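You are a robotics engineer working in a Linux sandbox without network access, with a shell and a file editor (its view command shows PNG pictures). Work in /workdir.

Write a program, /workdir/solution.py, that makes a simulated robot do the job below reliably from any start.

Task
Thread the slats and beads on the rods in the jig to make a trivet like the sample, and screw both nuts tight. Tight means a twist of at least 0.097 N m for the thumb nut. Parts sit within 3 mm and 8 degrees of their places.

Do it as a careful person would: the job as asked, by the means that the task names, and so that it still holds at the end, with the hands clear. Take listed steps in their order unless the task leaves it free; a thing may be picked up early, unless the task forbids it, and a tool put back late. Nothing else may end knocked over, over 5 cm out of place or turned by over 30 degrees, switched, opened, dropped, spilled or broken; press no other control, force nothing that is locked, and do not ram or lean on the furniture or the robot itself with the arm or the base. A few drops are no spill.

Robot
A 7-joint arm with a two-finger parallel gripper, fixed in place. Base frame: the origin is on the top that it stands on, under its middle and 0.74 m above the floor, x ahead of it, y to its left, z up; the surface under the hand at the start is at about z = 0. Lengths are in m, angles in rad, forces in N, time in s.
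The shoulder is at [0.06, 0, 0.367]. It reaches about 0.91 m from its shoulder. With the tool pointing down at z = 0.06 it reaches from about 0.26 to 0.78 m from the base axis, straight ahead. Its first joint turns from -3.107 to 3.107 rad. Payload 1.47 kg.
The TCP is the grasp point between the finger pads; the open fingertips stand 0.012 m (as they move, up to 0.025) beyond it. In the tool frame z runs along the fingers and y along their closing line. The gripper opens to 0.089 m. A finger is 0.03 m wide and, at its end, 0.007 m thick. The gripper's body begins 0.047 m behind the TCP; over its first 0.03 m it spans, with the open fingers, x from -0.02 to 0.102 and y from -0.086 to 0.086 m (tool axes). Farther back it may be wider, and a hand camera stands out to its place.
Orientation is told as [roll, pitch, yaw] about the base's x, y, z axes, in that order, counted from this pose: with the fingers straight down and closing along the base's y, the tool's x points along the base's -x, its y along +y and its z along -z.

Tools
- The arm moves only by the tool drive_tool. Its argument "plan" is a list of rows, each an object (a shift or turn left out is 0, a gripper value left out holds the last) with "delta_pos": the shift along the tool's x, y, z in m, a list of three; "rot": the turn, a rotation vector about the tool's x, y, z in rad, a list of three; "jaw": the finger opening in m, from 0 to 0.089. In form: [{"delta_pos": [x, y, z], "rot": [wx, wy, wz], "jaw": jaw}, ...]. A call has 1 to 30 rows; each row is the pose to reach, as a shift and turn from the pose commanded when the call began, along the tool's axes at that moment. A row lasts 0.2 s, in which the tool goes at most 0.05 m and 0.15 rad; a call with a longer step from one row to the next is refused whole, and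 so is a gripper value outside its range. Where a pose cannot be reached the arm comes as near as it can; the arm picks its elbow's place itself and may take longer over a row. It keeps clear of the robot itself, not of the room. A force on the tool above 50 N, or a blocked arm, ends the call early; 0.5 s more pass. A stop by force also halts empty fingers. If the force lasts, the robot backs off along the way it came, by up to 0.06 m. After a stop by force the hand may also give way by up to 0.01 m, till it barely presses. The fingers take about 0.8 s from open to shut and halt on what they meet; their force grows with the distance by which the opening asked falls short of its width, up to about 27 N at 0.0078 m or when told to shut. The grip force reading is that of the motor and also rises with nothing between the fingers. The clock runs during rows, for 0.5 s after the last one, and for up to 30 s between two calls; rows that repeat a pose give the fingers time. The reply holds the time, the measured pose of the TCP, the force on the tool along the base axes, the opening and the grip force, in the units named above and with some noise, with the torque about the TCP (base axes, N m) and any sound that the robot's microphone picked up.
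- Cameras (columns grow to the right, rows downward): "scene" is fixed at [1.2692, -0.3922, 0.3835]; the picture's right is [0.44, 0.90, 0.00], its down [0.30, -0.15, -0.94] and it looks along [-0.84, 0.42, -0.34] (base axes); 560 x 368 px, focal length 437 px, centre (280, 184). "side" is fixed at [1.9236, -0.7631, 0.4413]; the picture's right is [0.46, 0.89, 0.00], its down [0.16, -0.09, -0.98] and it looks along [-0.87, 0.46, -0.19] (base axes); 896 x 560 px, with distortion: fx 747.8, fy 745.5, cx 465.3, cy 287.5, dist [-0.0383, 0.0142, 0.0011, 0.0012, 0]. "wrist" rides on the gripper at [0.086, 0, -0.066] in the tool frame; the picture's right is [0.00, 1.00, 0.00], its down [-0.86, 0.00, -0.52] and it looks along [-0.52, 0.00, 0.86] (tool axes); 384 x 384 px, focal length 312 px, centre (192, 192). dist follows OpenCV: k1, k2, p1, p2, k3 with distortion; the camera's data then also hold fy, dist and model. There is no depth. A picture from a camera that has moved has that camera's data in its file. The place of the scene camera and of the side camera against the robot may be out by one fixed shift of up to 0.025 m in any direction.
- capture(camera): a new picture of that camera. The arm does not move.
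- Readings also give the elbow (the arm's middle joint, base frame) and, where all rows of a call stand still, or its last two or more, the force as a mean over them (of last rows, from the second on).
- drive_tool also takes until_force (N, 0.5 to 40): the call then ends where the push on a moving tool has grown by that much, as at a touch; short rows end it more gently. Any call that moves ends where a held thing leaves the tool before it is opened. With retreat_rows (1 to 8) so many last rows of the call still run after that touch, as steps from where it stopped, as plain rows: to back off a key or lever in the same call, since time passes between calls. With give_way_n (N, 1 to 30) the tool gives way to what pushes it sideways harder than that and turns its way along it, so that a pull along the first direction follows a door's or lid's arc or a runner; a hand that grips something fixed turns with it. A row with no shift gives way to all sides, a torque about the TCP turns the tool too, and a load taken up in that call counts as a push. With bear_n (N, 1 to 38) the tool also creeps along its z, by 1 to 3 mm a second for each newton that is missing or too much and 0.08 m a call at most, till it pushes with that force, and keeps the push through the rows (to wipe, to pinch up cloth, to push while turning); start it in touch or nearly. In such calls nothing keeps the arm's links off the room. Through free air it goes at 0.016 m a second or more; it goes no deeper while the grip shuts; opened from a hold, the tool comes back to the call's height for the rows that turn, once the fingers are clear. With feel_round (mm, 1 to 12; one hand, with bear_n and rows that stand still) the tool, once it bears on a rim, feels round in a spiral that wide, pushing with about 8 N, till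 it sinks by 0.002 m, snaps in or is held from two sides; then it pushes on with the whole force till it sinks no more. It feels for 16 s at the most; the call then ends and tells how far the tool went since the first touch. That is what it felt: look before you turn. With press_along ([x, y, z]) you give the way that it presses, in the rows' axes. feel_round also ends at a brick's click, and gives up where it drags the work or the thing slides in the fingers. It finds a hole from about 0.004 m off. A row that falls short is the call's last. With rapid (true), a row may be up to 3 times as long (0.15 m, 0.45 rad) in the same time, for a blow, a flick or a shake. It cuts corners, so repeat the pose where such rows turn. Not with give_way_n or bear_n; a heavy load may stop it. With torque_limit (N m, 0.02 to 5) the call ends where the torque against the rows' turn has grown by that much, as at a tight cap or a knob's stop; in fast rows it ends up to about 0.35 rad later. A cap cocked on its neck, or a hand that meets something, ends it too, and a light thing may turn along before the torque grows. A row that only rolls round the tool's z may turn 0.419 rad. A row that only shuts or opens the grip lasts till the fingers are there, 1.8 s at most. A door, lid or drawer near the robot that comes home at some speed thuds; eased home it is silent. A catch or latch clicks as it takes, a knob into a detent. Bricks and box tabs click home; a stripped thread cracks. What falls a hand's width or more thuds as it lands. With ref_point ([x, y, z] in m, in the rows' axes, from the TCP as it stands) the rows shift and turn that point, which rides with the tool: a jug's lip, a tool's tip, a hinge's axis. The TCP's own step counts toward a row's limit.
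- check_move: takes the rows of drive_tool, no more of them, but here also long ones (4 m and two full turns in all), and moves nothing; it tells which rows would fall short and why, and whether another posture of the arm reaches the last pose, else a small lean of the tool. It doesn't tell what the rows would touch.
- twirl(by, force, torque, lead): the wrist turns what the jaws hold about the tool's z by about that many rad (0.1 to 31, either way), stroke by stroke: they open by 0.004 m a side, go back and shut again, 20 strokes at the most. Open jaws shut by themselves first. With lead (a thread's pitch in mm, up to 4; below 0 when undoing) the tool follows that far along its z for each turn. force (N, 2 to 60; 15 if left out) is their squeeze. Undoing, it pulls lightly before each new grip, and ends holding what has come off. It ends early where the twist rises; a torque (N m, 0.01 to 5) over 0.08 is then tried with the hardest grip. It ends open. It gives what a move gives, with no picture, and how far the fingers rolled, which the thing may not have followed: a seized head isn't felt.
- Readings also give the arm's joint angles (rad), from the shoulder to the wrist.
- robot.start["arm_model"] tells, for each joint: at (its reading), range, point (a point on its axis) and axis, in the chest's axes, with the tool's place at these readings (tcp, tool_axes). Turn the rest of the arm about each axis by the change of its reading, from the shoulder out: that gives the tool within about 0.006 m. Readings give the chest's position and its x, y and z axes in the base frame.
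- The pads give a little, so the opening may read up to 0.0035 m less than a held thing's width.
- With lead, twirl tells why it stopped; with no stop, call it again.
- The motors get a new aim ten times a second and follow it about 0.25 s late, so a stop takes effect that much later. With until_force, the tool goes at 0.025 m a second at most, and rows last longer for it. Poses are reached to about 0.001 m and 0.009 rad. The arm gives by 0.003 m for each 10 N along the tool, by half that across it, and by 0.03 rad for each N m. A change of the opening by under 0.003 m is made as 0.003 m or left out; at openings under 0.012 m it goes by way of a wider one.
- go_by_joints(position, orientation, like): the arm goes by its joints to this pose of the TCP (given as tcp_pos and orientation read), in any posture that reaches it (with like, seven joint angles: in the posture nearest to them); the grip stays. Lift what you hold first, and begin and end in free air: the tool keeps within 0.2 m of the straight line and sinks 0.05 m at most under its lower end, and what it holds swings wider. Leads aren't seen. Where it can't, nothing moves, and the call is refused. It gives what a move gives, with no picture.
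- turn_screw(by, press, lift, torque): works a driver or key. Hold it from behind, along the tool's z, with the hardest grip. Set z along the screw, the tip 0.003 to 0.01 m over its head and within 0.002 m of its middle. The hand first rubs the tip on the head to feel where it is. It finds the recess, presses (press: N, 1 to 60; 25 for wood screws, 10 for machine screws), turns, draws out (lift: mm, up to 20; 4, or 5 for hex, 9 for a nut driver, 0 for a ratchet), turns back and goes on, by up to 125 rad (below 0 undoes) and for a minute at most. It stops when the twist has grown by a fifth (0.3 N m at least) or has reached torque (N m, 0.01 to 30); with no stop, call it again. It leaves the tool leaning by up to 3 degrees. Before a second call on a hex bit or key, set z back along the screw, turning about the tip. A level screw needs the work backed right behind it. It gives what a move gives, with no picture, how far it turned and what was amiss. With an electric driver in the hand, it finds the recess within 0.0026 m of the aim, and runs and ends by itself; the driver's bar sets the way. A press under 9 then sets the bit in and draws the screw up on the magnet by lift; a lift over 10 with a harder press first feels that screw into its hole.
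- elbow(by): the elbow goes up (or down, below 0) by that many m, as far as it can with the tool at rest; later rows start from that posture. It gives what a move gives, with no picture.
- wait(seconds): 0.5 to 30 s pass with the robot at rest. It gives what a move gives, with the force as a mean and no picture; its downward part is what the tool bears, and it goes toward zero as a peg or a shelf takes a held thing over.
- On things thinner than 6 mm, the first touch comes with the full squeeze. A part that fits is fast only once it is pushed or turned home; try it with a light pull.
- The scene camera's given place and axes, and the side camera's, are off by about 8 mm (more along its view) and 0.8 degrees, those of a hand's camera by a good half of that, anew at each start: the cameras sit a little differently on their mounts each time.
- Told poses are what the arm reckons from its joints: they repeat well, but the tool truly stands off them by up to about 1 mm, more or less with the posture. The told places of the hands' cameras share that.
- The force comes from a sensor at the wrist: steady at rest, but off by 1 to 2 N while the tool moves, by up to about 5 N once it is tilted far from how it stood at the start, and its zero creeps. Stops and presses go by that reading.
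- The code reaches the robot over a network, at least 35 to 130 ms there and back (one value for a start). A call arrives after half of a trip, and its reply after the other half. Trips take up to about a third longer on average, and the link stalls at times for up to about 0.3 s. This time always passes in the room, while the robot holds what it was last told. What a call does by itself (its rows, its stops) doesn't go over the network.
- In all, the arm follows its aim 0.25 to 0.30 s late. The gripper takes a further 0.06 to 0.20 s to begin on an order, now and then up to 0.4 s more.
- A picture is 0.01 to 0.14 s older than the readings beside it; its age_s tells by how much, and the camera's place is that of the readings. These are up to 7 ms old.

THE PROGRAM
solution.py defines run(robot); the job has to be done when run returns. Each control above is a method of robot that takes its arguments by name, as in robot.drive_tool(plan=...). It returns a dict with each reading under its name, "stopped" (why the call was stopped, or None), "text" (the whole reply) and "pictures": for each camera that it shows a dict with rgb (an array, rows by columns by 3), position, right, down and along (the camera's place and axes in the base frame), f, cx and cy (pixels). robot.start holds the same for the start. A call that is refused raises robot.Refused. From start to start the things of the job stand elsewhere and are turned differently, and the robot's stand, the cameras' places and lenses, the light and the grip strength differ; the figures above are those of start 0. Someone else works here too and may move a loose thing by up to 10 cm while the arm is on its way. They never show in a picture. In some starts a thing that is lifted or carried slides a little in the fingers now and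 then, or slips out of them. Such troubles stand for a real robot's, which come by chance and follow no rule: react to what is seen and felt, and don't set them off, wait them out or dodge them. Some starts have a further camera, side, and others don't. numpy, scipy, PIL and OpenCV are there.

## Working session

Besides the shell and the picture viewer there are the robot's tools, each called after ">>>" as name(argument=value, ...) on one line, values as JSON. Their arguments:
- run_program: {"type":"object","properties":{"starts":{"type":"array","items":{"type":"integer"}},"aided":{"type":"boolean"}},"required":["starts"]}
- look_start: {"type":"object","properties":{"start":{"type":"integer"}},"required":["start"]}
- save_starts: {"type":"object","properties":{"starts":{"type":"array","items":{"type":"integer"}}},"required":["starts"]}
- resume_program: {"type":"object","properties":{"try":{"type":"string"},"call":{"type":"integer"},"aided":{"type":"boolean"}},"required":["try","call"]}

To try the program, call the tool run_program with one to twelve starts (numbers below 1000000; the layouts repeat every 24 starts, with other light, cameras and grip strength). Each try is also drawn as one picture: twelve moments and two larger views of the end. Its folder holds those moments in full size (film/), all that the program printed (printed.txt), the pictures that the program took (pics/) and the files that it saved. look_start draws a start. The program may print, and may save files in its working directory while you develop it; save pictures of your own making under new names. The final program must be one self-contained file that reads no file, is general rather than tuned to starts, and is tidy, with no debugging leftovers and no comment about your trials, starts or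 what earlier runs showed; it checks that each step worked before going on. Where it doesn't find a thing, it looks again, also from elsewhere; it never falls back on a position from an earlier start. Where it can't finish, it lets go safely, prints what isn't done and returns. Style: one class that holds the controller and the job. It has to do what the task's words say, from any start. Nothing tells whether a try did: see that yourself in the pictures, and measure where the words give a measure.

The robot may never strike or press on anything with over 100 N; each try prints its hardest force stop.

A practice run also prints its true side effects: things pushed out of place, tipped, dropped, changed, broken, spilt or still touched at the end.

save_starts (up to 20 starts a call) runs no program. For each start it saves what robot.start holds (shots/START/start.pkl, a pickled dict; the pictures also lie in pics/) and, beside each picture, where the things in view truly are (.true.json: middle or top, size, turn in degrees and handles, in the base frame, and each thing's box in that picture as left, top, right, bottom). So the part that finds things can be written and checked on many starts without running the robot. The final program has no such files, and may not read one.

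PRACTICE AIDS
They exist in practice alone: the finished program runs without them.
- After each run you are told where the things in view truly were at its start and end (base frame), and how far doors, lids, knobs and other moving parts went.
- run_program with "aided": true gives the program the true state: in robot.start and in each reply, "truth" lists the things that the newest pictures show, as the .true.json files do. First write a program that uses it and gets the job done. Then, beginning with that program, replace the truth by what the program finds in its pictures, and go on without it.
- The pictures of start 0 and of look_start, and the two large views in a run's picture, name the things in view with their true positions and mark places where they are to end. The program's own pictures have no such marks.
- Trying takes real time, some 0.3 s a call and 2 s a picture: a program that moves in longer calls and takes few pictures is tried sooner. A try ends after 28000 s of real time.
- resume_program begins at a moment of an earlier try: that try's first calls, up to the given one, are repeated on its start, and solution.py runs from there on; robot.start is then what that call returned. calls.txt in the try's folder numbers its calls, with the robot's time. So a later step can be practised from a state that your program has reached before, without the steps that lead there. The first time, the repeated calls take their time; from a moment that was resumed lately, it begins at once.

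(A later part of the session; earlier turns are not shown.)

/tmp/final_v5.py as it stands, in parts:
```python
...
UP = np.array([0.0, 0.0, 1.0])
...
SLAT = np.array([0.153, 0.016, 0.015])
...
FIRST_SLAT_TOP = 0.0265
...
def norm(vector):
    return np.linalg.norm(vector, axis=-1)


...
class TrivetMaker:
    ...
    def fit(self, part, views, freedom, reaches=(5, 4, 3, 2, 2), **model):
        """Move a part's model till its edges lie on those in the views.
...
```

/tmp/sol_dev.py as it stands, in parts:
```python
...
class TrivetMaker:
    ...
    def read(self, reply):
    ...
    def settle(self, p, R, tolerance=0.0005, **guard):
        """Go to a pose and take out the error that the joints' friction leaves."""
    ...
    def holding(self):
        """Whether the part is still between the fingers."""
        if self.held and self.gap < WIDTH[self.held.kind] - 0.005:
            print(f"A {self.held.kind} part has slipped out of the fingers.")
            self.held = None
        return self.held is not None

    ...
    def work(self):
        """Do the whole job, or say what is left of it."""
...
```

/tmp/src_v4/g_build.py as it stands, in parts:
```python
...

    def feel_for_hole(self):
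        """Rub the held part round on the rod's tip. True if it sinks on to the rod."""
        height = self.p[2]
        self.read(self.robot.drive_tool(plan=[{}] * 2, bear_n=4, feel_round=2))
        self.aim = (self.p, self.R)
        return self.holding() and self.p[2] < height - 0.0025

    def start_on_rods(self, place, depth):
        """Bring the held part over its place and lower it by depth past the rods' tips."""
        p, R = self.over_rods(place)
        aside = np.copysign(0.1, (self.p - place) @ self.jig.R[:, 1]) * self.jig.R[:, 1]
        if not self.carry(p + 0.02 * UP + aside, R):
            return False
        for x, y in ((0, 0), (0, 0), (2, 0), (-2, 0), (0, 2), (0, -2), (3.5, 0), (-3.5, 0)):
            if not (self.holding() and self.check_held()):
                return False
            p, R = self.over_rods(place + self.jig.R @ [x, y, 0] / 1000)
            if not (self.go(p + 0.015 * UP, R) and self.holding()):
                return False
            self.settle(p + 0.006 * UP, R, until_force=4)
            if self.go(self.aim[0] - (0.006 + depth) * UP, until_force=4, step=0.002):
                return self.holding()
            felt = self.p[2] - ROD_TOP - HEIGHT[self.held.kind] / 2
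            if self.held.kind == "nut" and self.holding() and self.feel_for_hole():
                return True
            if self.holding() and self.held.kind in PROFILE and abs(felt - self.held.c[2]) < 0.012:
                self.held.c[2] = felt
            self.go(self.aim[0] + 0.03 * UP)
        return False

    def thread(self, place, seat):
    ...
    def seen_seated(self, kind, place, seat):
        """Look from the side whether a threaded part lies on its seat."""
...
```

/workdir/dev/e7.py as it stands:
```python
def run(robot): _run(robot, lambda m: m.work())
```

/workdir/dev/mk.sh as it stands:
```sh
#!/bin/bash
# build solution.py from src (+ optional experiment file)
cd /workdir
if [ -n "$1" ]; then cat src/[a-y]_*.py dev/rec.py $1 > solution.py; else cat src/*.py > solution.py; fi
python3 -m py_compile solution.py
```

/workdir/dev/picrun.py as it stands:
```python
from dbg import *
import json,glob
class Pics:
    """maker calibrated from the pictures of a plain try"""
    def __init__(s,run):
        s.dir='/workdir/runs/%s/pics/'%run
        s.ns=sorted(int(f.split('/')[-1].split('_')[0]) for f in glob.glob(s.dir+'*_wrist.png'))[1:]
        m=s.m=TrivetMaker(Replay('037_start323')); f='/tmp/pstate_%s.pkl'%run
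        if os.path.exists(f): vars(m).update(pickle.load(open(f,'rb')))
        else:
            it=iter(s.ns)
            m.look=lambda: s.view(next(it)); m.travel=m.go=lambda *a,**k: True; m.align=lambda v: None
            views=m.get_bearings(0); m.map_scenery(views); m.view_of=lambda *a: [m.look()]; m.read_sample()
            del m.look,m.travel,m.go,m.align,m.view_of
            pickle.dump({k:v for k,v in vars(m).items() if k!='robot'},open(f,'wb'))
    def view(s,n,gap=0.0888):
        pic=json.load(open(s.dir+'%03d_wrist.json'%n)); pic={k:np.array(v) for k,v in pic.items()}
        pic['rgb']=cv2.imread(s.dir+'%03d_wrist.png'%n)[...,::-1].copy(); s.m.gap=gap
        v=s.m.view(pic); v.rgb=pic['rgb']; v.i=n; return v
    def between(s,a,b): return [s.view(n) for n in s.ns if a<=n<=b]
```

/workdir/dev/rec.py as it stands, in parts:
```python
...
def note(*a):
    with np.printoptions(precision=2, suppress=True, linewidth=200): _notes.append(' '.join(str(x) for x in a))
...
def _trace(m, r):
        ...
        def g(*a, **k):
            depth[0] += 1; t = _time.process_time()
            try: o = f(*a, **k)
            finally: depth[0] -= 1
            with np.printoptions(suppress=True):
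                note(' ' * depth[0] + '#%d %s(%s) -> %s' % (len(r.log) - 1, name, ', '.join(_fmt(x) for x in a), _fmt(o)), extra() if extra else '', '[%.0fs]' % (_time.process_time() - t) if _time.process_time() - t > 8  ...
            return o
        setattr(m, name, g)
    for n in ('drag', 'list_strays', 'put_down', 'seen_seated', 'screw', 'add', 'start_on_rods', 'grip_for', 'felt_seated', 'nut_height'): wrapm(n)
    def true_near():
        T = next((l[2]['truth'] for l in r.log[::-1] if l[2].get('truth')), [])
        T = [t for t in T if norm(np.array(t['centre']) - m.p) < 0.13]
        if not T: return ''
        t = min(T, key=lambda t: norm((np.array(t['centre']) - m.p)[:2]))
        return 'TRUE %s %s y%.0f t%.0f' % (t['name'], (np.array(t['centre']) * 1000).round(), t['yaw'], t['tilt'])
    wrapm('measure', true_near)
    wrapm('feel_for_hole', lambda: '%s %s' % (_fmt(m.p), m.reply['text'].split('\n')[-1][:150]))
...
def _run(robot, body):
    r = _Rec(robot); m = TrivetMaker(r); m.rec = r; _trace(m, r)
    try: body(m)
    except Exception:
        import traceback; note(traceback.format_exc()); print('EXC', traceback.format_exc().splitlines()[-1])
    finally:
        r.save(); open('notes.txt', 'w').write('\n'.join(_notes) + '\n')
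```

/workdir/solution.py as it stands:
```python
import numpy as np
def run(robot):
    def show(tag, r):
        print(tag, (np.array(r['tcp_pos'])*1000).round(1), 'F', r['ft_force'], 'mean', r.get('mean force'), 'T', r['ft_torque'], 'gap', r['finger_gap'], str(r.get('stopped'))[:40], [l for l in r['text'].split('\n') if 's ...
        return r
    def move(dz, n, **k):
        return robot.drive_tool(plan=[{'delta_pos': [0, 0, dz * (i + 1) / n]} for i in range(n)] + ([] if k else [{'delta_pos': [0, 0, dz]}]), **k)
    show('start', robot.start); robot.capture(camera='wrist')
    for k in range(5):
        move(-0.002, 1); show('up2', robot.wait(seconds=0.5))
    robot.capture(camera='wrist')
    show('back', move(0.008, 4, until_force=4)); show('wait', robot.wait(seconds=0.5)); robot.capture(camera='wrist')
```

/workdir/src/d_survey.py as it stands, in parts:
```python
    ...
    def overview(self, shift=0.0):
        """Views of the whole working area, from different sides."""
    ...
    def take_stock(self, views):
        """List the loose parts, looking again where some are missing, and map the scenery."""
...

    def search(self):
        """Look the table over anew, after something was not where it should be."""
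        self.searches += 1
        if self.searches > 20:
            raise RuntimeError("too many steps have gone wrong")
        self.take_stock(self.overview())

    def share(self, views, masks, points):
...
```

```bash
cd /workdir && cp /tmp/final_v5.py solution.py && cd dev && cat > t_ss.py <<'EOF'
from picrun import *
import sys
from multiprocessing import Pool
def one(r):
    P=Pics(r); m=P.m; out=[]
    z={n:json.load(open(P.dir+'%03d_wrist.json'%n))['position'] for n in P.ns}
    first=np.array(z[P.ns[1]])
    for i,n in enumerate(P.ns):
        if i>17 and norm(np.array(z[n])-first)<0.01:
            vs=[P.view(k) for k in P.ns[i:i+10]]
            ms=[m.fit(Record(kind='dark',c=m.jig.c+(FIRST_SLAT_TOP+L*0.0276-SLAT[2]/2)*UP,R=m.jig.R),vs,[.001,.001,.001,0,0,0],(3,2,2)).match for L in range(6)]
            out.append('%s %d %s'%(r[-3:],n,np.round(ms,2)))
    return out[:6]
if __name__=='__main__':
    for o in Pool(4).map(one,['042_start%d'%k for k in range(324,336)]+['036_start%d'%k for k in (313,314,315,317,319,322,323)]):
        for l in o: print(l)
EOF
nproc; time python3 t_ss.py
```

```text
2
324 501 [0.5  0.64 0.54 0.57 0.79 0.24]
325 445 [0.53 0.75 0.53 0.82 0.28 0.15]
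326 185 [0.51 0.35 0.34 0.33 0.16 0.18]
326 231 [0.58 0.33 0.35 0.25 0.17 0.19]
326 813 [0.55 0.68 0.56 0.6  0.59 0.82]
326 895 [0.56 0.69 0.51 0.62 0.59 0.83]
327 255 [0.55 0.71 0.81 0.31 0.15 0.14]
329 704 [0.58 0.65 0.55 0.68 0.65 0.82]
330 384 [0.55 0.69 0.54 0.83 0.3  0.2 ]
330 764 [0.56 0.71 0.53 0.69 0.61 0.8 ]
332 153 [0.65 0.34 0.38 0.39 0.25 0.2 ]
332 221 [0.63 0.34 0.35 0.35 0.2  0.2 ]
332 583 [0.55 0.71 0.57 0.64 0.78 0.34]
332 687 [0.51 0.72 0.57 0.66 0.67 0.84]
333 414 [0.52 0.74 0.58 0.86 0.4  0.18]
333 465 [0.49 0.74 0.59 0.86 0.35 0.16]
333 873 [0.54 0.74 0.52 0.64 0.6  0.84]
334 114 [0.64 0.28 0.4  0.35 0.27 0.25]
334 881 [0.37 0.46 0.34 0.35 0.31 0.25]
334 918 [0.39 0.41 0.36 0.33 0.3  0.32]
334 962 [0.6  0.37 0.33 0.3  0.24 0.24]
334 1005 [0.63 0.34 0.34 0.32 0.24 0.2 ]
334 1052 [0.61 0.37 0.28 0.3  0.25 0.24]
335 167 [0.64 0.37 0.37 0.37 0.23 0.25]
335 215 [0.41 0.33 0.38 0.38 0.22 0.23]
335 762 [0.59 0.31 0.3  0.33 0.2  0.2 ]
335 824 [0.63 0.33 0.32 0.37 0.23 0.21]
335 922 [0.48 0.31 0.31 0.36 0.25 0.24]
335 1004 [0.48 0.32 0.32 0.34 0.26 0.23]
313 505 [0.64 0.71 0.59 0.71 0.85 0.29]
314 279 [0.49 0.66 0.78 0.28 0.2  0.25]
314 516 [0.49 0.69 0.49 0.59 0.75 0.35]
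315 288 [0.62 0.75 0.83 0.25 0.23 0.18]
315 537 [0.53 0.74 0.65 0.7  0.86 0.3 ]
317 182 [0.55 0.84 0.41 0.33 0.23 0.16]
319 144 [0.64 0.42 0.4  0.36 0.2  0.19]
319 477 [0.58 0.67 0.71 0.65 0.85 0.25]
322 408 [0.5  0.68 0.61 0.84 0.37 0.11]
322 485 [0.51 0.66 0.6  0.85 0.34 0.12]
322 589 [0.51 0.67 0.57 0.67 0.81 0.3 ]
323 100 [0.63 0.36 0.37 0.35 0.22 0.19]
323 278 [0.5  0.81 0.33 0.31 0.21 0.18]
323 364 [0.5  0.81 0.34 0.31 0.21 0.15]
323 959 [0.52 0.73 0.51 0.64 0.61 0.85]
323 1034 [0.49 0.71 0.53 0.61 0.59 0.82]
323 1115 [0.51 0.7  0.52 0.61 0.56 0.82]
real	1m1.306s
user	1m50.544s
sys	0m1.183s
```

```bash
cd /workdir && python3 - <<'EOF'
def sub(f, a, b):
    s=open(f).read(); assert s.count(a)==1, (f,a,s.count(a)); open(f,'w').write(s.replace(a,b))
sub('src/d_survey.py','''    def search(self):
''','''    def stack_stands(self, views):
        """Whether the stack's top slat still shows where it was put."""
        top = Record(kind="dark", c=self.jig.c + (self.deck - SLAT[2] / 2) * UP, R=self.jig.R)
        return (self.fit(top, views, [0.001, 0.001, 0.001, 0, 0, 0], (3, 2, 2)).match > 0.55
                or self.seen_seated(top.kind, self.jig.c, self.deck - SLAT[2]))

    def search(self):
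''')
sub('src/d_survey.py','''        self.take_stock(self.overview())
''','''        views = self.overview()
        if self.deck > FIRST_SLAT_TOP and not self.stack_stands(views):
            raise RuntimeError("the stack no longer stands in the jig")
        self.take_stock(views)
''')
sub('src/g_build.py','''    def feel_for_hole(self):
        """Rub the held part round on the rod's tip. True if it sinks on to the rod."""
        height = self.p[2]
        self.read(self.robot.drive_tool(plan=[{}] * 2, bear_n=4, feel_round=2))
        self.aim = (self.p, self.R)
        return self.holding() and self.p[2] < height - 0.0025
''','''    def feel_for_hole(self, on_tip):
        """Rub the held part round on the rod's tip. True if it ends well below that height."""
        on_tip = max(on_tip, self.p[2])
        self.read(self.robot.drive_tool(plan=[{}] * 2, bear_n=4, feel_round=2))
        self.aim = (self.p, self.R)
        return self.holding() and self.p[2] < on_tip - 0.0025

    def back_off(self, free_force):
        """Lift the held part off the rods' tips. False, and it stays, if it holds on to a rod."""
        self.go(self.aim[0] + 0.008 * UP, step=0.001)
        if self.robot.wait(seconds=0.5)["mean force"][2] < free_force - 0.8:
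            self.go(self.aim[0] - 0.007 * UP, until_force=6, step=0.001)
            return False
        self.go(self.aim[0] + 0.022 * UP, step=0.006)
        return True
''')
sub('src/g_build.py','''            self.settle(p + 0.006 * UP, R, until_force=4)
            if self.go(self.aim[0] - (0.006 + depth) * UP, until_force=4, step=0.002):
                return self.holding()
            felt = self.p[2] - ROD_TOP - HEIGHT[self.held.kind] / 2
            if self.held.kind == "nut" and self.holding() and self.feel_for_hole():
                return True
            if self.holding() and self.held.kind in PROFILE and abs(felt - self.held.c[2]) < 0.012:
                self.held.c[2] = felt
            self.go(self.aim[0] + 0.03 * UP)
        return False
''','''            free_force = self.force[2]
            self.settle(p + 0.006 * UP, R, until_force=4)
            if self.go(self.aim[0] - (0.006 + depth) * UP, until_force=4, step=0.002):
                return self.holding()
            felt = self.p[2] - ROD_TOP - HEIGHT[self.held.kind] / 2
            if self.held.kind == "nut" and self.holding() and self.feel_for_hole(p[2]):
                return True
            if not self.back_off(free_force):
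                return self.holding()
            if self.holding() and self.held.kind in PROFILE and abs(felt - self.held.c[2]) < 0.012:
                self.held.c[2] = felt
        return False
''')
EOF
cat > dev/t_ff.py <<'EOF'
import pickle,glob,re,numpy as np
# force at 15 mm above the tips against the force at 6 mm and after letting a failed try back off
D=[]
for f in sorted(glob.glob('/workdir/runs/03[2-5]*/rec.pkl')+glob.glob('/workdir/runs/02[1-6]*/rec.pkl')):
    log=pickle.load(open(f,'rb'))
    for i,(n,k,o) in enumerate(log[:-4]):
        if n=='capture' and 'tcp_pos' in log[i+1][2] and log[i+2][1].get('until_force')==4 and not log[i+2][2]['stopped'] and log[i+1][2]['finger_gap']<0.02:
            D.append(log[i+1][2]['ft_force'][2]-log[i+2][2]['ft_force'][2])
D=np.array(D); print(len(D),D.mean(),D.std(),np.percentile(D,[0,1,50,99,100]))
EOF
python3 dev/t_ff.py; grep -h "start_on_rods.*False" -B12 runs/0[23]*/notes.txt | grep "stopped\|feel\|start_on" | cut -c1-140 | head -40
```

```text
773 -0.08564036222509702 0.22841658686454752 [-0.8   -0.6   -0.1    0.428  0.9  ]
 #68 start_on_rods([531.6 -71.6   0. ], 0.0050) -> False  
 #213 start_on_rods([627.5 -72.7   0. ], 0.0050) -> True  
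 #242 start_on_rods([579.5 -72.2   0. ], 0.0050) -> False  
 #466 start_on_rods([579.5 -72.2   0. ], 0.0050) -> False  
 #511 start_on_rods([579.5 -72.2   0. ], 0.0050) -> True  
 #543 start_on_rods([531.6 -71.6   0. ], 0.0050) -> False  
 #139 start_on_rods([528.4 -22.3   0. ], 0.0050) -> True  
 #170 start_on_rods([480.3 -22.2   0. ], 0.0050) -> False  
    #358 drive stopped at [432.1 -22.4 199.3] aim [431.68 -22.59 197.38] F [0.6 0.9 0.2] stopped in row 6: the force on the tool changed by 
 #359 start_on_rods([432.2 -22.1   0. ], 0.0050) -> False  
 #138 start_on_rods([577.9 -73.5   0. ], 0.0050) -> True  
 #160 start_on_rods([530.  -72.6   0. ], 0.0050) -> False  
 #229 start_on_rods([482.1 -71.6   0. ], 0.0050) -> True  
    #249 TEXT stopped in row 9: the held thing left the tool; the commanded pose is now the measured one
    #249 drive stopped at [ 567.6 -177.8   73.8] aim [ 576.24 -173.52  222.3 ] F [-0.2 -0.6 -0.3] stopped in row 9: the held thing left the 
 #249 start_on_rods([577.9 -73.5   0. ], 0.0050) -> False  
 #293 start_on_rods([577.9 -73.5   0. ], 0.0050) -> False  
 #381 start_on_rods([577.9 -73.5   0. ], 0.0050) -> False  
 #469 start_on_rods([530.  -72.6   0. ], 0.0050) -> True  
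 #492 start_on_rods([482.1 -71.6   0. ], 0.0050) -> False  
 #588 start_on_rods([530.  -72.6   0. ], 0.0050) -> True  
 #611 start_on_rods([482.1 -71.6   0. ], 0.0050) -> False  
    #723 drive stopped at [ 599.3 -211.4   30.8] aim [ 598.82 -211.68   25.7 ] F [-0.6  0.2 -0.4] stopped in row 18: the force on the tool c
    #740 TEXT stopped in row 5: the held thing left the tool; the commanded pose is now the measured one
    #740 drive stopped at [ 603.3 -207.8   73.9] aim [ 528.24 -172.57  222.44] F [-0.5  0.4 -0.1] stopped in row 5: the held thing left the 
 #740 start_on_rods([530.  -72.6   0. ], 0.0050) -> False  
 #205 start_on_rods([480.2 -22.    0. ], 0.0050) -> True  
 #229 start_on_rods([432.2 -21.6   0. ], 0.0050) -> False  
 #301 start_on_rods([528.2 -22.3   0. ], 0.0050) -> True  
 #329 start_on_rods([480.2 -22.    0. ], 0.0050) -> False  
 #378 start_on_rods([528.2 -22.3   0. ], 0.0050) -> True  
 #409 start_on_rods([480.2 -22.    0. ], 0.0050) -> False  
 #505 start_on_rods([480.2 -22.    0. ], 0.0050) -> False  
    #700 drive stopped at [433.2 -21.6 210.8] aim [431.09 -21.66 205.44] F [-2.6 -0.6 15.9] None
    #701 drive stopped at [433.  -21.8 211. ] aim [433.2 -21.6 201.3] F [-0.6 -0.7  1.9] stopped in row 3: the force on the tool changed by 
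    #702 TEXT stopped in row 2: the held thing left the tool; the commanded pose is now the measured one
    #702 drive stopped at [433.2 -22.  240.8] aim [433.  -21.8 241. ] F [ 0.4 -0.6  0.2] stopped in row 2: the held thing left the tool; the
 #702 start_on_rods([432.2 -21.6   0. ], 0.0035) -> False  
 #183 start_on_rods([ 431.7 -249.3    0. ], 0.0050) -> True  
    #213 drive stopped at [ 500.3 -316.6  199. ] aim [ 500.19 -316.31  196.33] F [ 0.5 -0.2  0.4] stopped in row 6: the force on the tool ch
```

```bash
cd /workdir && sed -i 's/free_force - 0.8:/free_force - 1:/' src/g_build.py && cat > dev/strip2.py <<'EOF'
import sys,glob,json,cv2,numpy as np
ims=[]; size=213
for a in sys.argv[1:]:
    run,n0,k=a.split(':'); fs=sorted(glob.glob(f'/workdir/runs/{run}/pics/*_wrist.png'),key=lambda f:int(f.split('/')[-1].split('_')[0]))
    fs=[f for f in fs if int(f.split('/')[-1].split('_')[0])<int(n0)][-int(k):]
    for f in fs:
        im=cv2.resize(cv2.imread(f),(size,size),interpolation=cv2.INTER_AREA); cv2.putText(im,run[-3:]+' '+f.split('/')[-1].split('_')[0],(2,12),0,0.45,(0,255,255),1); ims.append(im)
cols=6
while len(ims)%cols: ims.append(np.zeros_like(ims[0]))
cv2.imwrite('/workdir/view/dbg.png',np.vstack([np.hstack(ims[i:i+cols]) for i in range(0,len(ims),cols)])); print(len(ims))
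EOF
python3 dev/strip2.py 042_start324:501:6 042_start332:583:6 036_start315:537:6 036_start319:477:6
```

```text
24
```

View /workdir/view/dbg.png

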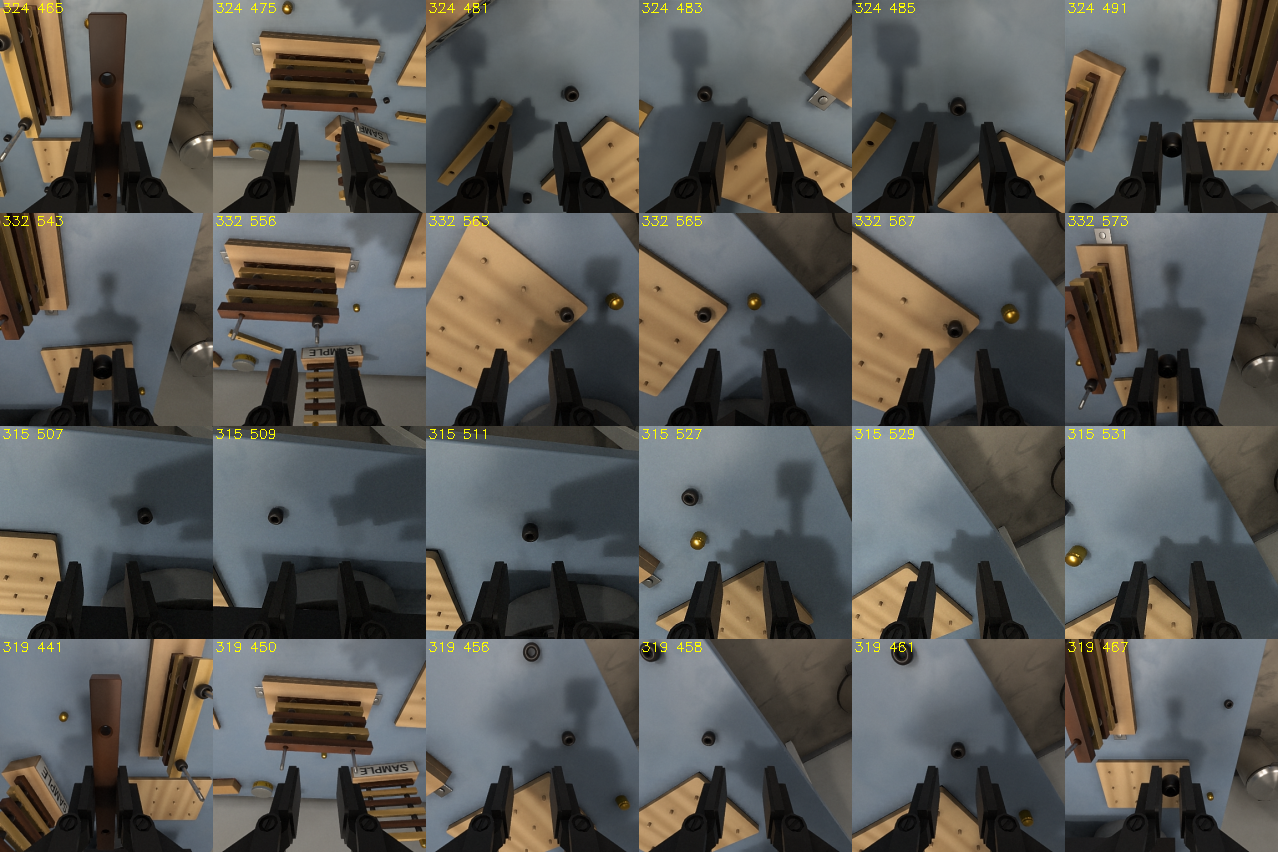

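```bash
cd /workdir && sed -i "s/'put_down', 'seen_seated',/'put_down', 'back_off', 'stack_stands', 'seen_seated',/" dev/rec.py && cat > dev/e14.py <<'EOF'
def body(m):
    rng = np.random.default_rng(int(m.robot.start['pictures']['wrist']['rgb'].sum()))
    fetch, feel = m.fetch, m.feel_for_hole
    def fetch2(kind):
        fetch(kind)
        if kind == 'nut':
            b = rng.choice([-0.004, -0.003, -0.002, -0.0015, 0.0015, 0.003]); m.held.c[2] += b; note('BIAS', b * 1000)
    def feel2(z):
        r = feel(z)
        if r and rng.random() < 0.6: note('DENIED'); return False
        return r
    m.fetch, m.feel_for_hole = fetch2, feel2
    m.work()
def run(robot): _run(robot, body)
EOF
dev/mk.sh dev/e7.py
```

```text
(no output)
```

>>> run_program(starts=[334,335], aided=true)

```text
start 334: the program ran to its end; ended at 1399 s after 844 calls; force stops 0; side effects: none; picture: runs/046_start334/film.png
truly, at the start (base frame, m): black bead middle [0.528, 0.102, 0.006], turned -161.0 degrees; black bead middle [0.331, 0.023, 0.018], turned 119.0 degrees; pale slat middle [0.661, 0.128, 0.008], turned 14.0 degrees; black bead middle [0.344, 0.133, 0.006], turned -76.0 degrees; black bead middle [0.573, -0.078, 0.006], turned -45.0 degrees; dark slat middle [0.885, -0.106, 0.016], turned 137.0 degrees; black bead middle [0.389, 0.178, 0.006], turned -41.0 degrees; black bead middle [0.517, -0.046, 0.006], turned 36.0 degrees; pale slat middle [0.532, -0.144, 0.008], turned 160.0 degrees; black bead middle [0.338, -0.155, 0.006], turned 75.0 degrees; black bead middle [0.231, 0.025, 0.006], turned 145.0 degrees; dark slat middle [0.724, -0.104, 0.008], turned 79.0 degrees; black bead middle [0.232, -0.147, 0.006], turned -35.0 degrees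; black bead middle [0.436, 0.122, 0.006], turned 17.0 degrees; pale slat middle [0.795, 0.255, 0.008], turned 103.0 degrees; thumb nut middle [0.249, -0.048, 0.009], turned 23.0 degrees
truly, at the end (base frame, m): black bead middle [0.628, 0.028, 0.033], turned -146.0 degrees; black bead middle [0.533, 0.028, 0.088], turned 107.0 degrees; pale slat middle [0.58, 0.028, 0.047], turned 0.0 degrees; black bead middle [0.533, 0.028, 0.116], turned -127.0 degrees; black bead middle [0.532, 0.028, 0.061], turned -22.0 degrees; dark slat middle [0.581, 0.028, 0.13], turned 180.0 degrees; black bead middle [0.629, 0.028, 0.088], turned -58.0 degrees; black bead middle [0.532, 0.029, 0.033], turned 28.0 degrees; pale slat middle [0.58, 0.028, 0.102], turned 180.0 degrees; black bead middle [0.628, 0.027, 0.116], turned 113.0 degrees; black bead middle [0.533, 0.028, 0.143], turned 135.0 degrees; dark slat middle [0.581, 0.028, 0.075], turned 0.0 degrees; black bead middle [0.628, 0.027, 0.143], turned 7.0 degrees; black bead middle [0.629, 0.028, 0.061], turned -12.0 degrees; pale slat middle [0.58, 0.027, 0.157], turned 0.0 degrees; thumb nut middle [0.628, 0.028, 0.173], turned -46.0 degrees
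A nut part could not be taken from where it was seen.
A nut is tight, with a twist of 0.160 N m.
A nut is tight, with a twist of 0.160 N m.
The trivet is built and both nuts are tight.

start 335: the program ran to its end; ended at 1640 s after 1057 calls; force stops 0; side effects: none; picture: runs/046_start335/film.png
truly, at the start (base frame, m): black bead middle [0.515, -0.157, 0.006], turned 100.0 degrees; black bead middle [0.282, -0.178, 0.006], turned -89.0 degrees; pale slat middle [0.795, -0.109, 0.015], turned -54.0 degrees; black bead middle [0.53, -0.091, 0.006], turned -161.0 degrees; black bead middle [0.573, 0.13, 0.006], turned -78.0 degrees; dark slat middle [0.677, -0.082, 0.008], turned 65.0 degrees; black bead middle [0.242, 0.205, 0.006], turned 87.0 degrees; black bead middle [0.188, 0.133, 0.006], turned 1.0 degrees; pale slat middle [0.868, 0.007, 0.017], turned 173.0 degrees; black bead middle [0.478, 0.183, 0.006], turned -139.0 degrees; black bead middle [0.407, 0.216, 0.006], turned -59.0 degrees; dark slat middle [0.585, 0.271, 0.008], turned 162.0 degrees; black bead middle [0.518, 0.124, 0.006], turned -165.0 degrees; black bead middle [0.147, 0.001, 0.006], turned 21.0 degrees; pale slat middle [0.765, 0.149, 0.008], turned -159.0 degrees; thumb nut middle [0.515, 0.201, 0.009], turned 98.0 degrees
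truly, at the end (base frame, m): black bead middle [0.483, 0.028, 0.088], turned 108.0 degrees; black bead middle [0.483, 0.028, 0.116], turned -52.0 degrees; pale slat middle [0.531, 0.028, 0.102], turned 179.0 degrees; black bead middle [0.483, 0.028, 0.061], turned -159.0 degrees; black bead middle [0.578, 0.028, 0.033], turned -102.0 degrees; dark slat middle [0.53, 0.028, 0.075], turned 0.0 degrees; black bead middle [0.578, 0.027, 0.116], turned 67.0 degrees; black bead middle [0.483, 0.028, 0.143], turned -54.0 degrees; pale slat middle [0.53, 0.027, 0.157], turned 180.0 degrees; black bead middle [0.578, 0.027, 0.061], turned -135.0 degrees; black bead middle [0.578, 0.027, 0.088], turned -60.0 degrees; dark slat middle [0.531, 0.028, 0.13], turned 180.0 degrees; black bead middle [0.482, 0.029, 0.033], turned 171.0 degrees; black bead middle [0.578, 0.027, 0.143], turned 22.0 degrees; pale slat middle [0.53, 0.028, 0.047], turned 180.0 degrees; thumb nut middle [0.578, 0.028, 0.173], turned -160.0 degrees
A bead part could not be taken from where it was seen.
A pale part has slipped out of the fingers.
A bead part did not get to its place on the stack.
A nut is tight, with a twist of 0.158 N m.
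A nut part has slipped out of the fingers.
A nut did not get on its rod.
A nut is tight, with a twist of 0.160 N m.
The trivet is built and both nuts are tight.
```

```bash
cd /workdir && for s in 334 335; do grep "feel_for\|back_off\|stack_stands\|0.0035)" runs/046_start$s/notes.txt | cut -c1-120; done; dev/mk.sh dev/e14.py
```

```text
#536 stack_stands([10]) -> True  
 #560 start_on_rods([532.8  28.9   0. ], 0.0035) -> True  
  #717 feel_for_hole(0.2023) -> True [629.3  30.  197.6] chest axes: [[1.0, 0.0, 0.0001], [0.0, 1.0, 0.0], [-0.0001, 0.0
 #717 start_on_rods([629.1  28.8   0. ], 0.0035) -> True  
 #514 stack_stands([10]) -> True  
  #713 feel_for_hole(0.2023) -> True [481.3  29.3 196.3] chest axes: [[1.0, 0.0, 0.0001], [0.0, 1.0, 0.0], [-0.0001, 0.0
 #713 start_on_rods([482.2  28.7   0. ], 0.0035) -> True  
 #869 start_on_rods([578.2  28.2   0. ], 0.0035) -> False  
#897 stack_stands([10]) -> True  
#939 stack_stands([10]) -> True  
 #957 start_on_rods([578.2  28.2   0. ], 0.0035) -> True  
```

>>> run_program(starts=[208,211,212,214,215,217], aided=true)

```text
start 208: the program ran to its end; ended at 1585 s after 1064 calls; force stops 0; side effects: none; picture: runs/047_start208/film.png
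truly, at the start (base frame, m): black bead middle [0.207, 0.102, 0.006], turned 138.0 degrees; black bead middle [0.643, 0.358, 0.006], turned -169.0 degrees; pale slat middle [0.376, 0.732, 0.008], turned 34.0 degrees; black bead middle [0.249, 0.372, 0.006], turned 13.0 degrees; black bead middle [0.261, 0.429, 0.006], turned 22.0 degrees; dark slat middle [0.696, 0.455, 0.008], turned -56.0 degrees; black bead middle [0.389, 0.085, 0.006], turned 163.0 degrees; black bead middle [0.198, 0.202, 0.018], turned 99.0 degrees; pale slat middle [0.551, 0.408, 0.008], turned 38.0 degrees; black bead middle [0.203, 0.392, 0.006], turned -155.0 degrees; black bead middle [0.37, 0.264, 0.006], turned 178.0 degrees; dark slat middle [0.457, 0.649, 0.008], turned -95.0 degrees; black bead middle [0.597, 0.321, 0.006], turned -78.0 degrees; black bead middle [0.146, 0.245, 0.006], turned -121.0 degrees; pale slat middle [0.31, 0.573, 0.008], turned -8.0 degrees; thumb nut middle [0.461, 0.248, 0.009], turned -92.0 degrees
truly, at the end (base frame, m): black bead middle [0.459, 0.428, 0.143], turned 158.0 degrees; black bead middle [0.46, 0.428, 0.088], turned -121.0 degrees; pale slat middle [0.426, 0.394, 0.157], turned 45.0 degrees; black bead middle [0.459, 0.428, 0.033], turned -23.0 degrees; black bead middle [0.392, 0.361, 0.061], turned 8.0 degrees; dark slat middle [0.426, 0.395, 0.13], turned -135.0 degrees; black bead middle [0.392, 0.361, 0.143], turned -159.0 degrees; black bead middle [0.392, 0.361, 0.116], turned 112.0 degrees; pale slat middle [0.426, 0.395, 0.047], turned 45.0 degrees; black bead middle [0.391, 0.361, 0.088], turned 180.0 degrees; black bead middle [0.392, 0.361, 0.033], turned -169.0 degrees; dark slat middle [0.425, 0.395, 0.075], turned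 45.0 degrees; black bead middle [0.46, 0.428, 0.061], turned -88.0 degrees; black bead middle [0.459, 0.428, 0.116], turned -112.0 degrees; pale slat middle [0.426, 0.395, 0.102], turned 45.0 degrees; thumb nut middle [0.391, 0.361, 0.173], turned -169.0 degrees
A dark part could not be taken from where it was seen.
A bead part has slipped out of the fingers.
A bead part did not get to its place on the stack.
A bead part has slipped out of the fingers.
A bead part did not get to its place on the stack.
A nut is tight, with a twist of 0.165 N m.
A nut is tight, with a twist of 0.143 N m.
The trivet is built and both nuts are tight.

start 211: the program ran to its end; ended at 1307 s after 804 calls; force stops 0; side effects: none; picture: runs/047_start211/film.png
truly, at the start (base frame, m): black bead middle [0.324, 0.287, 0.006], turned 131.0 degrees; black bead middle [0.403, 0.122, 0.006], turned 154.0 degrees; pale slat middle [0.705, 0.438, 0.014], turned 15.0 degrees; black bead middle [0.519, 0.307, 0.006], turned -174.0 degrees; black bead middle [0.419, 0.255, 0.006], turned -136.0 degrees; dark slat middle [0.592, 0.358, 0.008], turned -18.0 degrees; black bead middle [0.318, 0.054, 0.006], turned 109.0 degrees; black bead middle [0.334, 0.516, 0.006], turned -145.0 degrees; pale slat middle [0.357, 0.599, 0.008], turned 163.0 degrees; black bead middle [0.452, 0.298, 0.006], turned 71.0 degrees; black bead middle [0.304, 0.446, 0.006], turned 118.0 degrees; dark slat middle [0.527, 0.536, 0.015], turned -160.0 degrees; black bead middle [0.297, 0.364, 0.006], turned 73.0 degrees; black bead middle [0.199, 0.391, 0.006], turned -132.0 degrees; pale slat middle [0.474, 0.684, 0.008], turned 0.0 degrees; thumb nut middle [0.461, 0.242, 0.009],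 turned 128.0 degrees
truly, at the end (base frame, m): black bead middle [0.392, 0.361, 0.033], turned 164.0 degrees; black bead middle [0.392, 0.361, 0.143], turned -176.0 degrees; pale slat middle [0.426, 0.395, 0.102], turned 45.0 degrees; black bead middle [0.46, 0.429, 0.088], turned -170.0 degrees; black bead middle [0.46, 0.429, 0.061], turned -110.0 degrees; dark slat middle [0.426, 0.394, 0.13], turned 45.0 degrees; black bead middle [0.46, 0.428, 0.143], turned 145.0 degrees; black bead middle [0.392, 0.361, 0.116], turned -159.0 degrees; pale slat middle [0.426, 0.395, 0.047], turned -135.0 degrees; black bead middle [0.392, 0.361, 0.061], turned 78.0 degrees; black bead middle [0.392, 0.361, 0.088], turned 119.0 degrees; dark slat middle [0.426, 0.395, 0.075], turned -135.0 degrees; black bead middle [0.46, 0.429, 0.033], turned 32.0 degrees; black bead middle [0.46, 0.429, 0.116], turned -158.0 degrees; pale slat middle [0.426, 0.394, 0.157], turned 45.0 degrees; thumb nut middle [0.392, 0.361, 0.173], turned 80.0 degrees
A nut did not get on its rod.
A nut is tight, with a twist of 0.163 N m.
A nut is tight, with a twist of 0.168 N m.
The trivet is built and both nuts are tight.

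start 212: the program ran to its end; ended at 1333 s after 850 calls; force stops 0; side effects: none; picture: runs/047_start212/film.png
truly, at the start (base frame, m): black bead middle [0.328, -0.065, 0.018], turned 34.0 degrees; black bead middle [0.516, 0.143, 0.006], turned -109.0 degrees; pale slat middle [0.846, -0.071, 0.018], turned 8.0 degrees; black bead middle [0.494, -0.224, 0.006], turned 122.0 degrees; black bead middle [0.302, 0.051, 0.006], turned -107.0 degrees; dark slat middle [0.651, 0.08, 0.008], turned -16.0 degrees; black bead middle [0.633, -0.136, 0.006], turned 133.0 degrees; black bead middle [0.624, -0.2, 0.006], turned 36.0 degrees; pale slat middle [0.639, 0.234, 0.008], turned 148.0 degrees; black bead middle [0.491, 0.084, 0.006], turned 11.0 degrees; black bead middle [0.222, -0.173, 0.018], turned 23.0 degrees; dark slat middle [0.702, -0.05, 0.008], turned -98.0 degrees; black bead middle [0.53, 0.062, 0.006], turned 130.0 degrees; black bead middle [0.293, -0.057, 0.018], turned -107.0 degrees; pale slat middle [0.511, -0.119, 0.008], turned -170.0 degrees; thumb nut middle [0.191, -0.216, 0.009], turned -179.0 degrees
truly, at the end (base frame, m): black bead middle [0.578, -0.022, 0.061], turned 57.0 degrees; black bead middle [0.482, -0.022, 0.088], turned -112.0 degrees; pale slat middle [0.53, -0.022, 0.102], turned 0.0 degrees; black bead middle [0.482, -0.022, 0.143], turned 157.0 degrees; black bead middle [0.483, -0.022, 0.116], turned -113.0 degrees; dark slat middle [0.53, -0.022, 0.13], turned 0.0 degrees; black bead middle [0.483, -0.022, 0.061], turned -131.0 degrees; black bead middle [0.578, -0.023, 0.116], turned 61.0 degrees; pale slat middle [0.53, -0.023, 0.157], turned 180.0 degrees; black bead middle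 [0.578, -0.023, 0.033], turned -1.0 degrees; black bead middle [0.578, -0.023, 0.143], turned 65.0 degrees; dark slat middle [0.53, -0.022, 0.075], turned 180.0 degrees; black bead middle [0.482, -0.022, 0.033], turned 130.0 degrees; black bead middle [0.578, -0.023, 0.088], turned -102.0 degrees; pale slat middle [0.53, -0.022, 0.047], turned 180.0 degrees; thumb nut middle [0.578, -0.022, 0.173], turned 132.0 degrees
A bead part has slipped out of the fingers.
A bead part did not get to its place on the stack.
A nut did not get on its rod.
A nut is tight, with a twist of 0.215 N m.
A nut is tight, with a twist of 0.165 N m.
The trivet is built and both nuts are tight.

start 214: the program ran to its end; ended at 1612 s after 1055 calls; force stops 0; side effects: none; picture: runs/047_start214/film.png
truly, at the start (base frame, m): black bead middle [0.528, 0.102, 0.006], turned -161.0 degrees; black bead middle [0.331, 0.023, 0.018], turned 119.0 degrees; pale slat middle [0.661, 0.128, 0.008], turned 14.0 degrees; black bead middle [0.344, 0.133, 0.006], turned -76.0 degrees; black bead middle [0.573, -0.077, 0.006], turned -45.0 degrees; dark slat middle [0.885, -0.106, 0.016], turned 137.0 degrees; black bead middle [0.389, 0.178, 0.006], turned -41.0 degrees; black bead middle [0.517, -0.046, 0.006], turned 36.0 degrees; pale slat middle [0.532, -0.144, 0.008], turned 160.0 degrees; black bead middle [0.338, -0.154, 0.006], turned 75.0 degrees; black bead middle [0.231, 0.026, 0.006], turned 145.0 degrees; dark slat middle [0.724, -0.104, 0.008], turned 79.0 degrees; black bead middle [0.232, -0.147, 0.006], turned -35.0 degrees; black bead middle [0.435, 0.122, 0.006], turned 17.0 degrees; pale slat middle [0.795, 0.255, 0.008], turned 103.0 degrees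; thumb nut middle [0.249, -0.048, 0.009], turned 23.0 degrees
truly, at the end (base frame, m): black bead middle [0.628, 0.028, 0.033], turned -152.0 degrees; black bead middle [0.532, 0.028, 0.088], turned 100.0 degrees; pale slat middle [0.58, 0.028, 0.047], turned 0.0 degrees; black bead middle [0.533, 0.029, 0.116], turned -104.0 degrees; black bead middle [0.533, 0.028, 0.061], turned -26.0 degrees; dark slat middle [0.581, 0.028, 0.13], turned 180.0 degrees; black bead middle [0.628, 0.028, 0.088], turned -63.0 degrees; black bead middle [0.533, 0.028, 0.033], turned 17.0 degrees; pale slat middle [0.581, 0.028, 0.102], turned 180.0 degrees; black bead middle [0.628, 0.027, 0.116], turned 128.0 degrees; black bead middle [0.628, 0.027, 0.143], turned 138.0 degrees; dark slat middle [0.58, 0.028, 0.075], turned -1.0 degrees; black bead middle [0.533, 0.028, 0.143], turned 7.0 degrees; black bead middle [0.628, 0.028, 0.061], turned -52.0 degrees; pale slat middle [0.58, 0.027, 0.157], turned 0.0 degrees; thumb nut middle [0.628, 0.028, 0.173], turned -55.0 degrees
A bead part could not be taken from where it was seen.
A nut is tight, with a twist of 0.180 N m.
A nut did not get on its rod.
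A nut is tight, with a twist of 0.185 N m.
The trivet is built and both nuts are tight.

start 215: the program ran to its end; ended at 1635 s after 1039 calls; force stops 0; side effects: none; picture: runs/047_start215/film.png
truly, at the start (base frame, m): black bead middle [0.515, -0.157, 0.006], turned 100.0 degrees; black bead middle [0.282, -0.178, 0.006], turned -89.0 degrees; pale slat middle [0.795, -0.109, 0.015], turned -54.0 degrees; black bead middle [0.53, -0.091, 0.006], turned -161.0 degrees; black bead middle [0.573, 0.13, 0.006], turned -78.0 degrees; dark slat middle [0.677, -0.082, 0.008], turned 65.0 degrees; black bead middle [0.242, 0.205, 0.006], turned 87.0 degrees; black bead middle [0.188, 0.133, 0.006], turned 1.0 degrees; pale slat middle [0.868, 0.007, 0.017], turned 173.0 degrees; black bead middle [0.478, 0.183, 0.006], turned -139.0 degrees; black bead middle [0.407, 0.216, 0.006], turned -59.0 degrees; dark slat middle [0.585, 0.271, 0.008], turned 162.0 degrees; black bead middle [0.518, 0.124, 0.006], turned -165.0 degrees; black bead middle [0.147, 0.001, 0.006], turned 21.0 degrees; pale slat middle [0.765, 0.149, 0.008], turned -159.0 degrees; thumb nut middle [0.515, 0.201, 0.009], turned 98.0 degrees
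truly, at the end (base frame, m): black bead middle [0.483, 0.028, 0.088], turned 107.0 degrees; black bead middle [0.483, 0.028, 0.116], turned -51.0 degrees; pale slat middle [0.531, 0.028, 0.102], turned 0.0 degrees; black bead middle [0.578, 0.028, 0.033], turned -148.0 degrees; black bead middle [0.579, 0.028, 0.061], turned -52.0 degrees; dark slat middle [0.53, 0.027, 0.075], turned 0.0 degrees; black bead middle [0.578, 0.027, 0.116], turned 67.0 degrees; black bead middle [0.483, 0.028, 0.143], turned -40.0 degrees; pale slat middle [0.53, 0.027, 0.157], turned 180.0 degrees; black bead middle [0.482, 0.028, 0.061], turned -165.0 degrees; black bead middle [0.578, 0.028, 0.088], turned -78.0 degrees; dark slat middle [0.531, 0.028, 0.13], turned 180.0 degrees; black bead middle [0.483, 0.028, 0.033], turned 177.0 degrees; black bead middle [0.578, 0.027, 0.143], turned 23.0 degrees; pale slat middle [0.53, 0.028, 0.047], turned 180.0 degrees; thumb nut middle [0.578, 0.028, 0.173], turned -8.0 degrees
A bead part could not be taken from where it was seen.
A nut did not get on its rod.
A nut did not get on its rod.
A nut is tight, with a twist of 0.168 N m.
A nut is tight, with a twist of 0.170 N m.
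The trivet is built and both nuts are tight.

start 217: the program ran to its end; ended at 1620 s after 977 calls; force stops 0; side effects: none; picture: runs/047_start217/film.png
truly, at the start (base frame, m): black bead middle [0.389, -0.2, 0.006], turned -42.0 degrees; black bead middle [0.304, -0.259, 0.006], turned 152.0 degrees; pale slat middle [0.761, -0.263, 0.008], turned 4.0 degrees; black bead middle [0.441, -0.188, 0.006], turned -135.0 degrees; black bead middle [0.393, 0.066, 0.006], turned 100.0 degrees; dark slat middle [0.773, 0.105, 0.008], turned -18.0 degrees; black bead middle [0.337, 0.072, 0.006], turned 82.0 degrees; black bead middle [0.39, -0.006, 0.006], turned -20.0 degrees; pale slat middle [0.62, -0.166, 0.008], turned 101.0 degrees; black bead middle [0.349, -0.114, 0.006], turned -112.0 degrees; black bead middle [0.502, 0.097, 0.006], turned 152.0 degrees; dark slat middle [0.827, 0.013, 0.015], turned -10.0 degrees; black bead middle [0.182, -0.284, 0.006], turned -90.0 degrees; black bead middle [0.301, -0.022, 0.018], turned 20.0 degrees; pale slat middle [0.603, 0.064, 0.008], turned 91.0 degrees; thumb nut middle [0.492, -0.027, 0.009], turned 68.0 degrees
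truly, at the end (base frame, m): black bead middle [0.432, -0.072, 0.088], turned -32.0 degrees; black bead middle [0.432, -0.072, 0.143], turned -156.0 degrees; pale slat middle [0.48, -0.073, 0.157], turned 0.0 degrees; black bead middle [0.527, -0.073, 0.061], turned -124.0 degrees; black bead middle [0.527, -0.073, 0.088], turned 90.0 degrees; dark slat middle [0.48, -0.073, 0.075], turned 0.0 degrees; black bead middle [0.432, -0.072, 0.116], turned 67.0 degrees; black bead middle [0.431, -0.072, 0.033], turned -37.0 degrees; pale slat middle [0.48, -0.072, 0.047], turned 179.0 degrees; black bead middle [0.527, -0.073, 0.033], turned -91.0 degrees; black bead middle [0.527, -0.073, 0.116], turned 141.0 degrees; dark slat middle [0.48, -0.072, 0.13], turned 0.0 degrees; black bead middle [0.528, -0.073, 0.143], turned -23.0 degrees; black bead middle [0.432, -0.072, 0.061], turned 7.0 degrees; pale slat middle [0.48, -0.072, 0.102], turned 0.0 degrees; thumb nut middle [0.528, -0.072, 0.173], turned 174.0 degrees
A nut part has slipped out of the fingers.
A nut is tight, with a twist of 0.160 N m.
A nut did not get on its rod.
A nut did not get on its rod.
A nut is tight, with a twist of 0.163 N m.
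The trivet is built and both nuts are tight.
```

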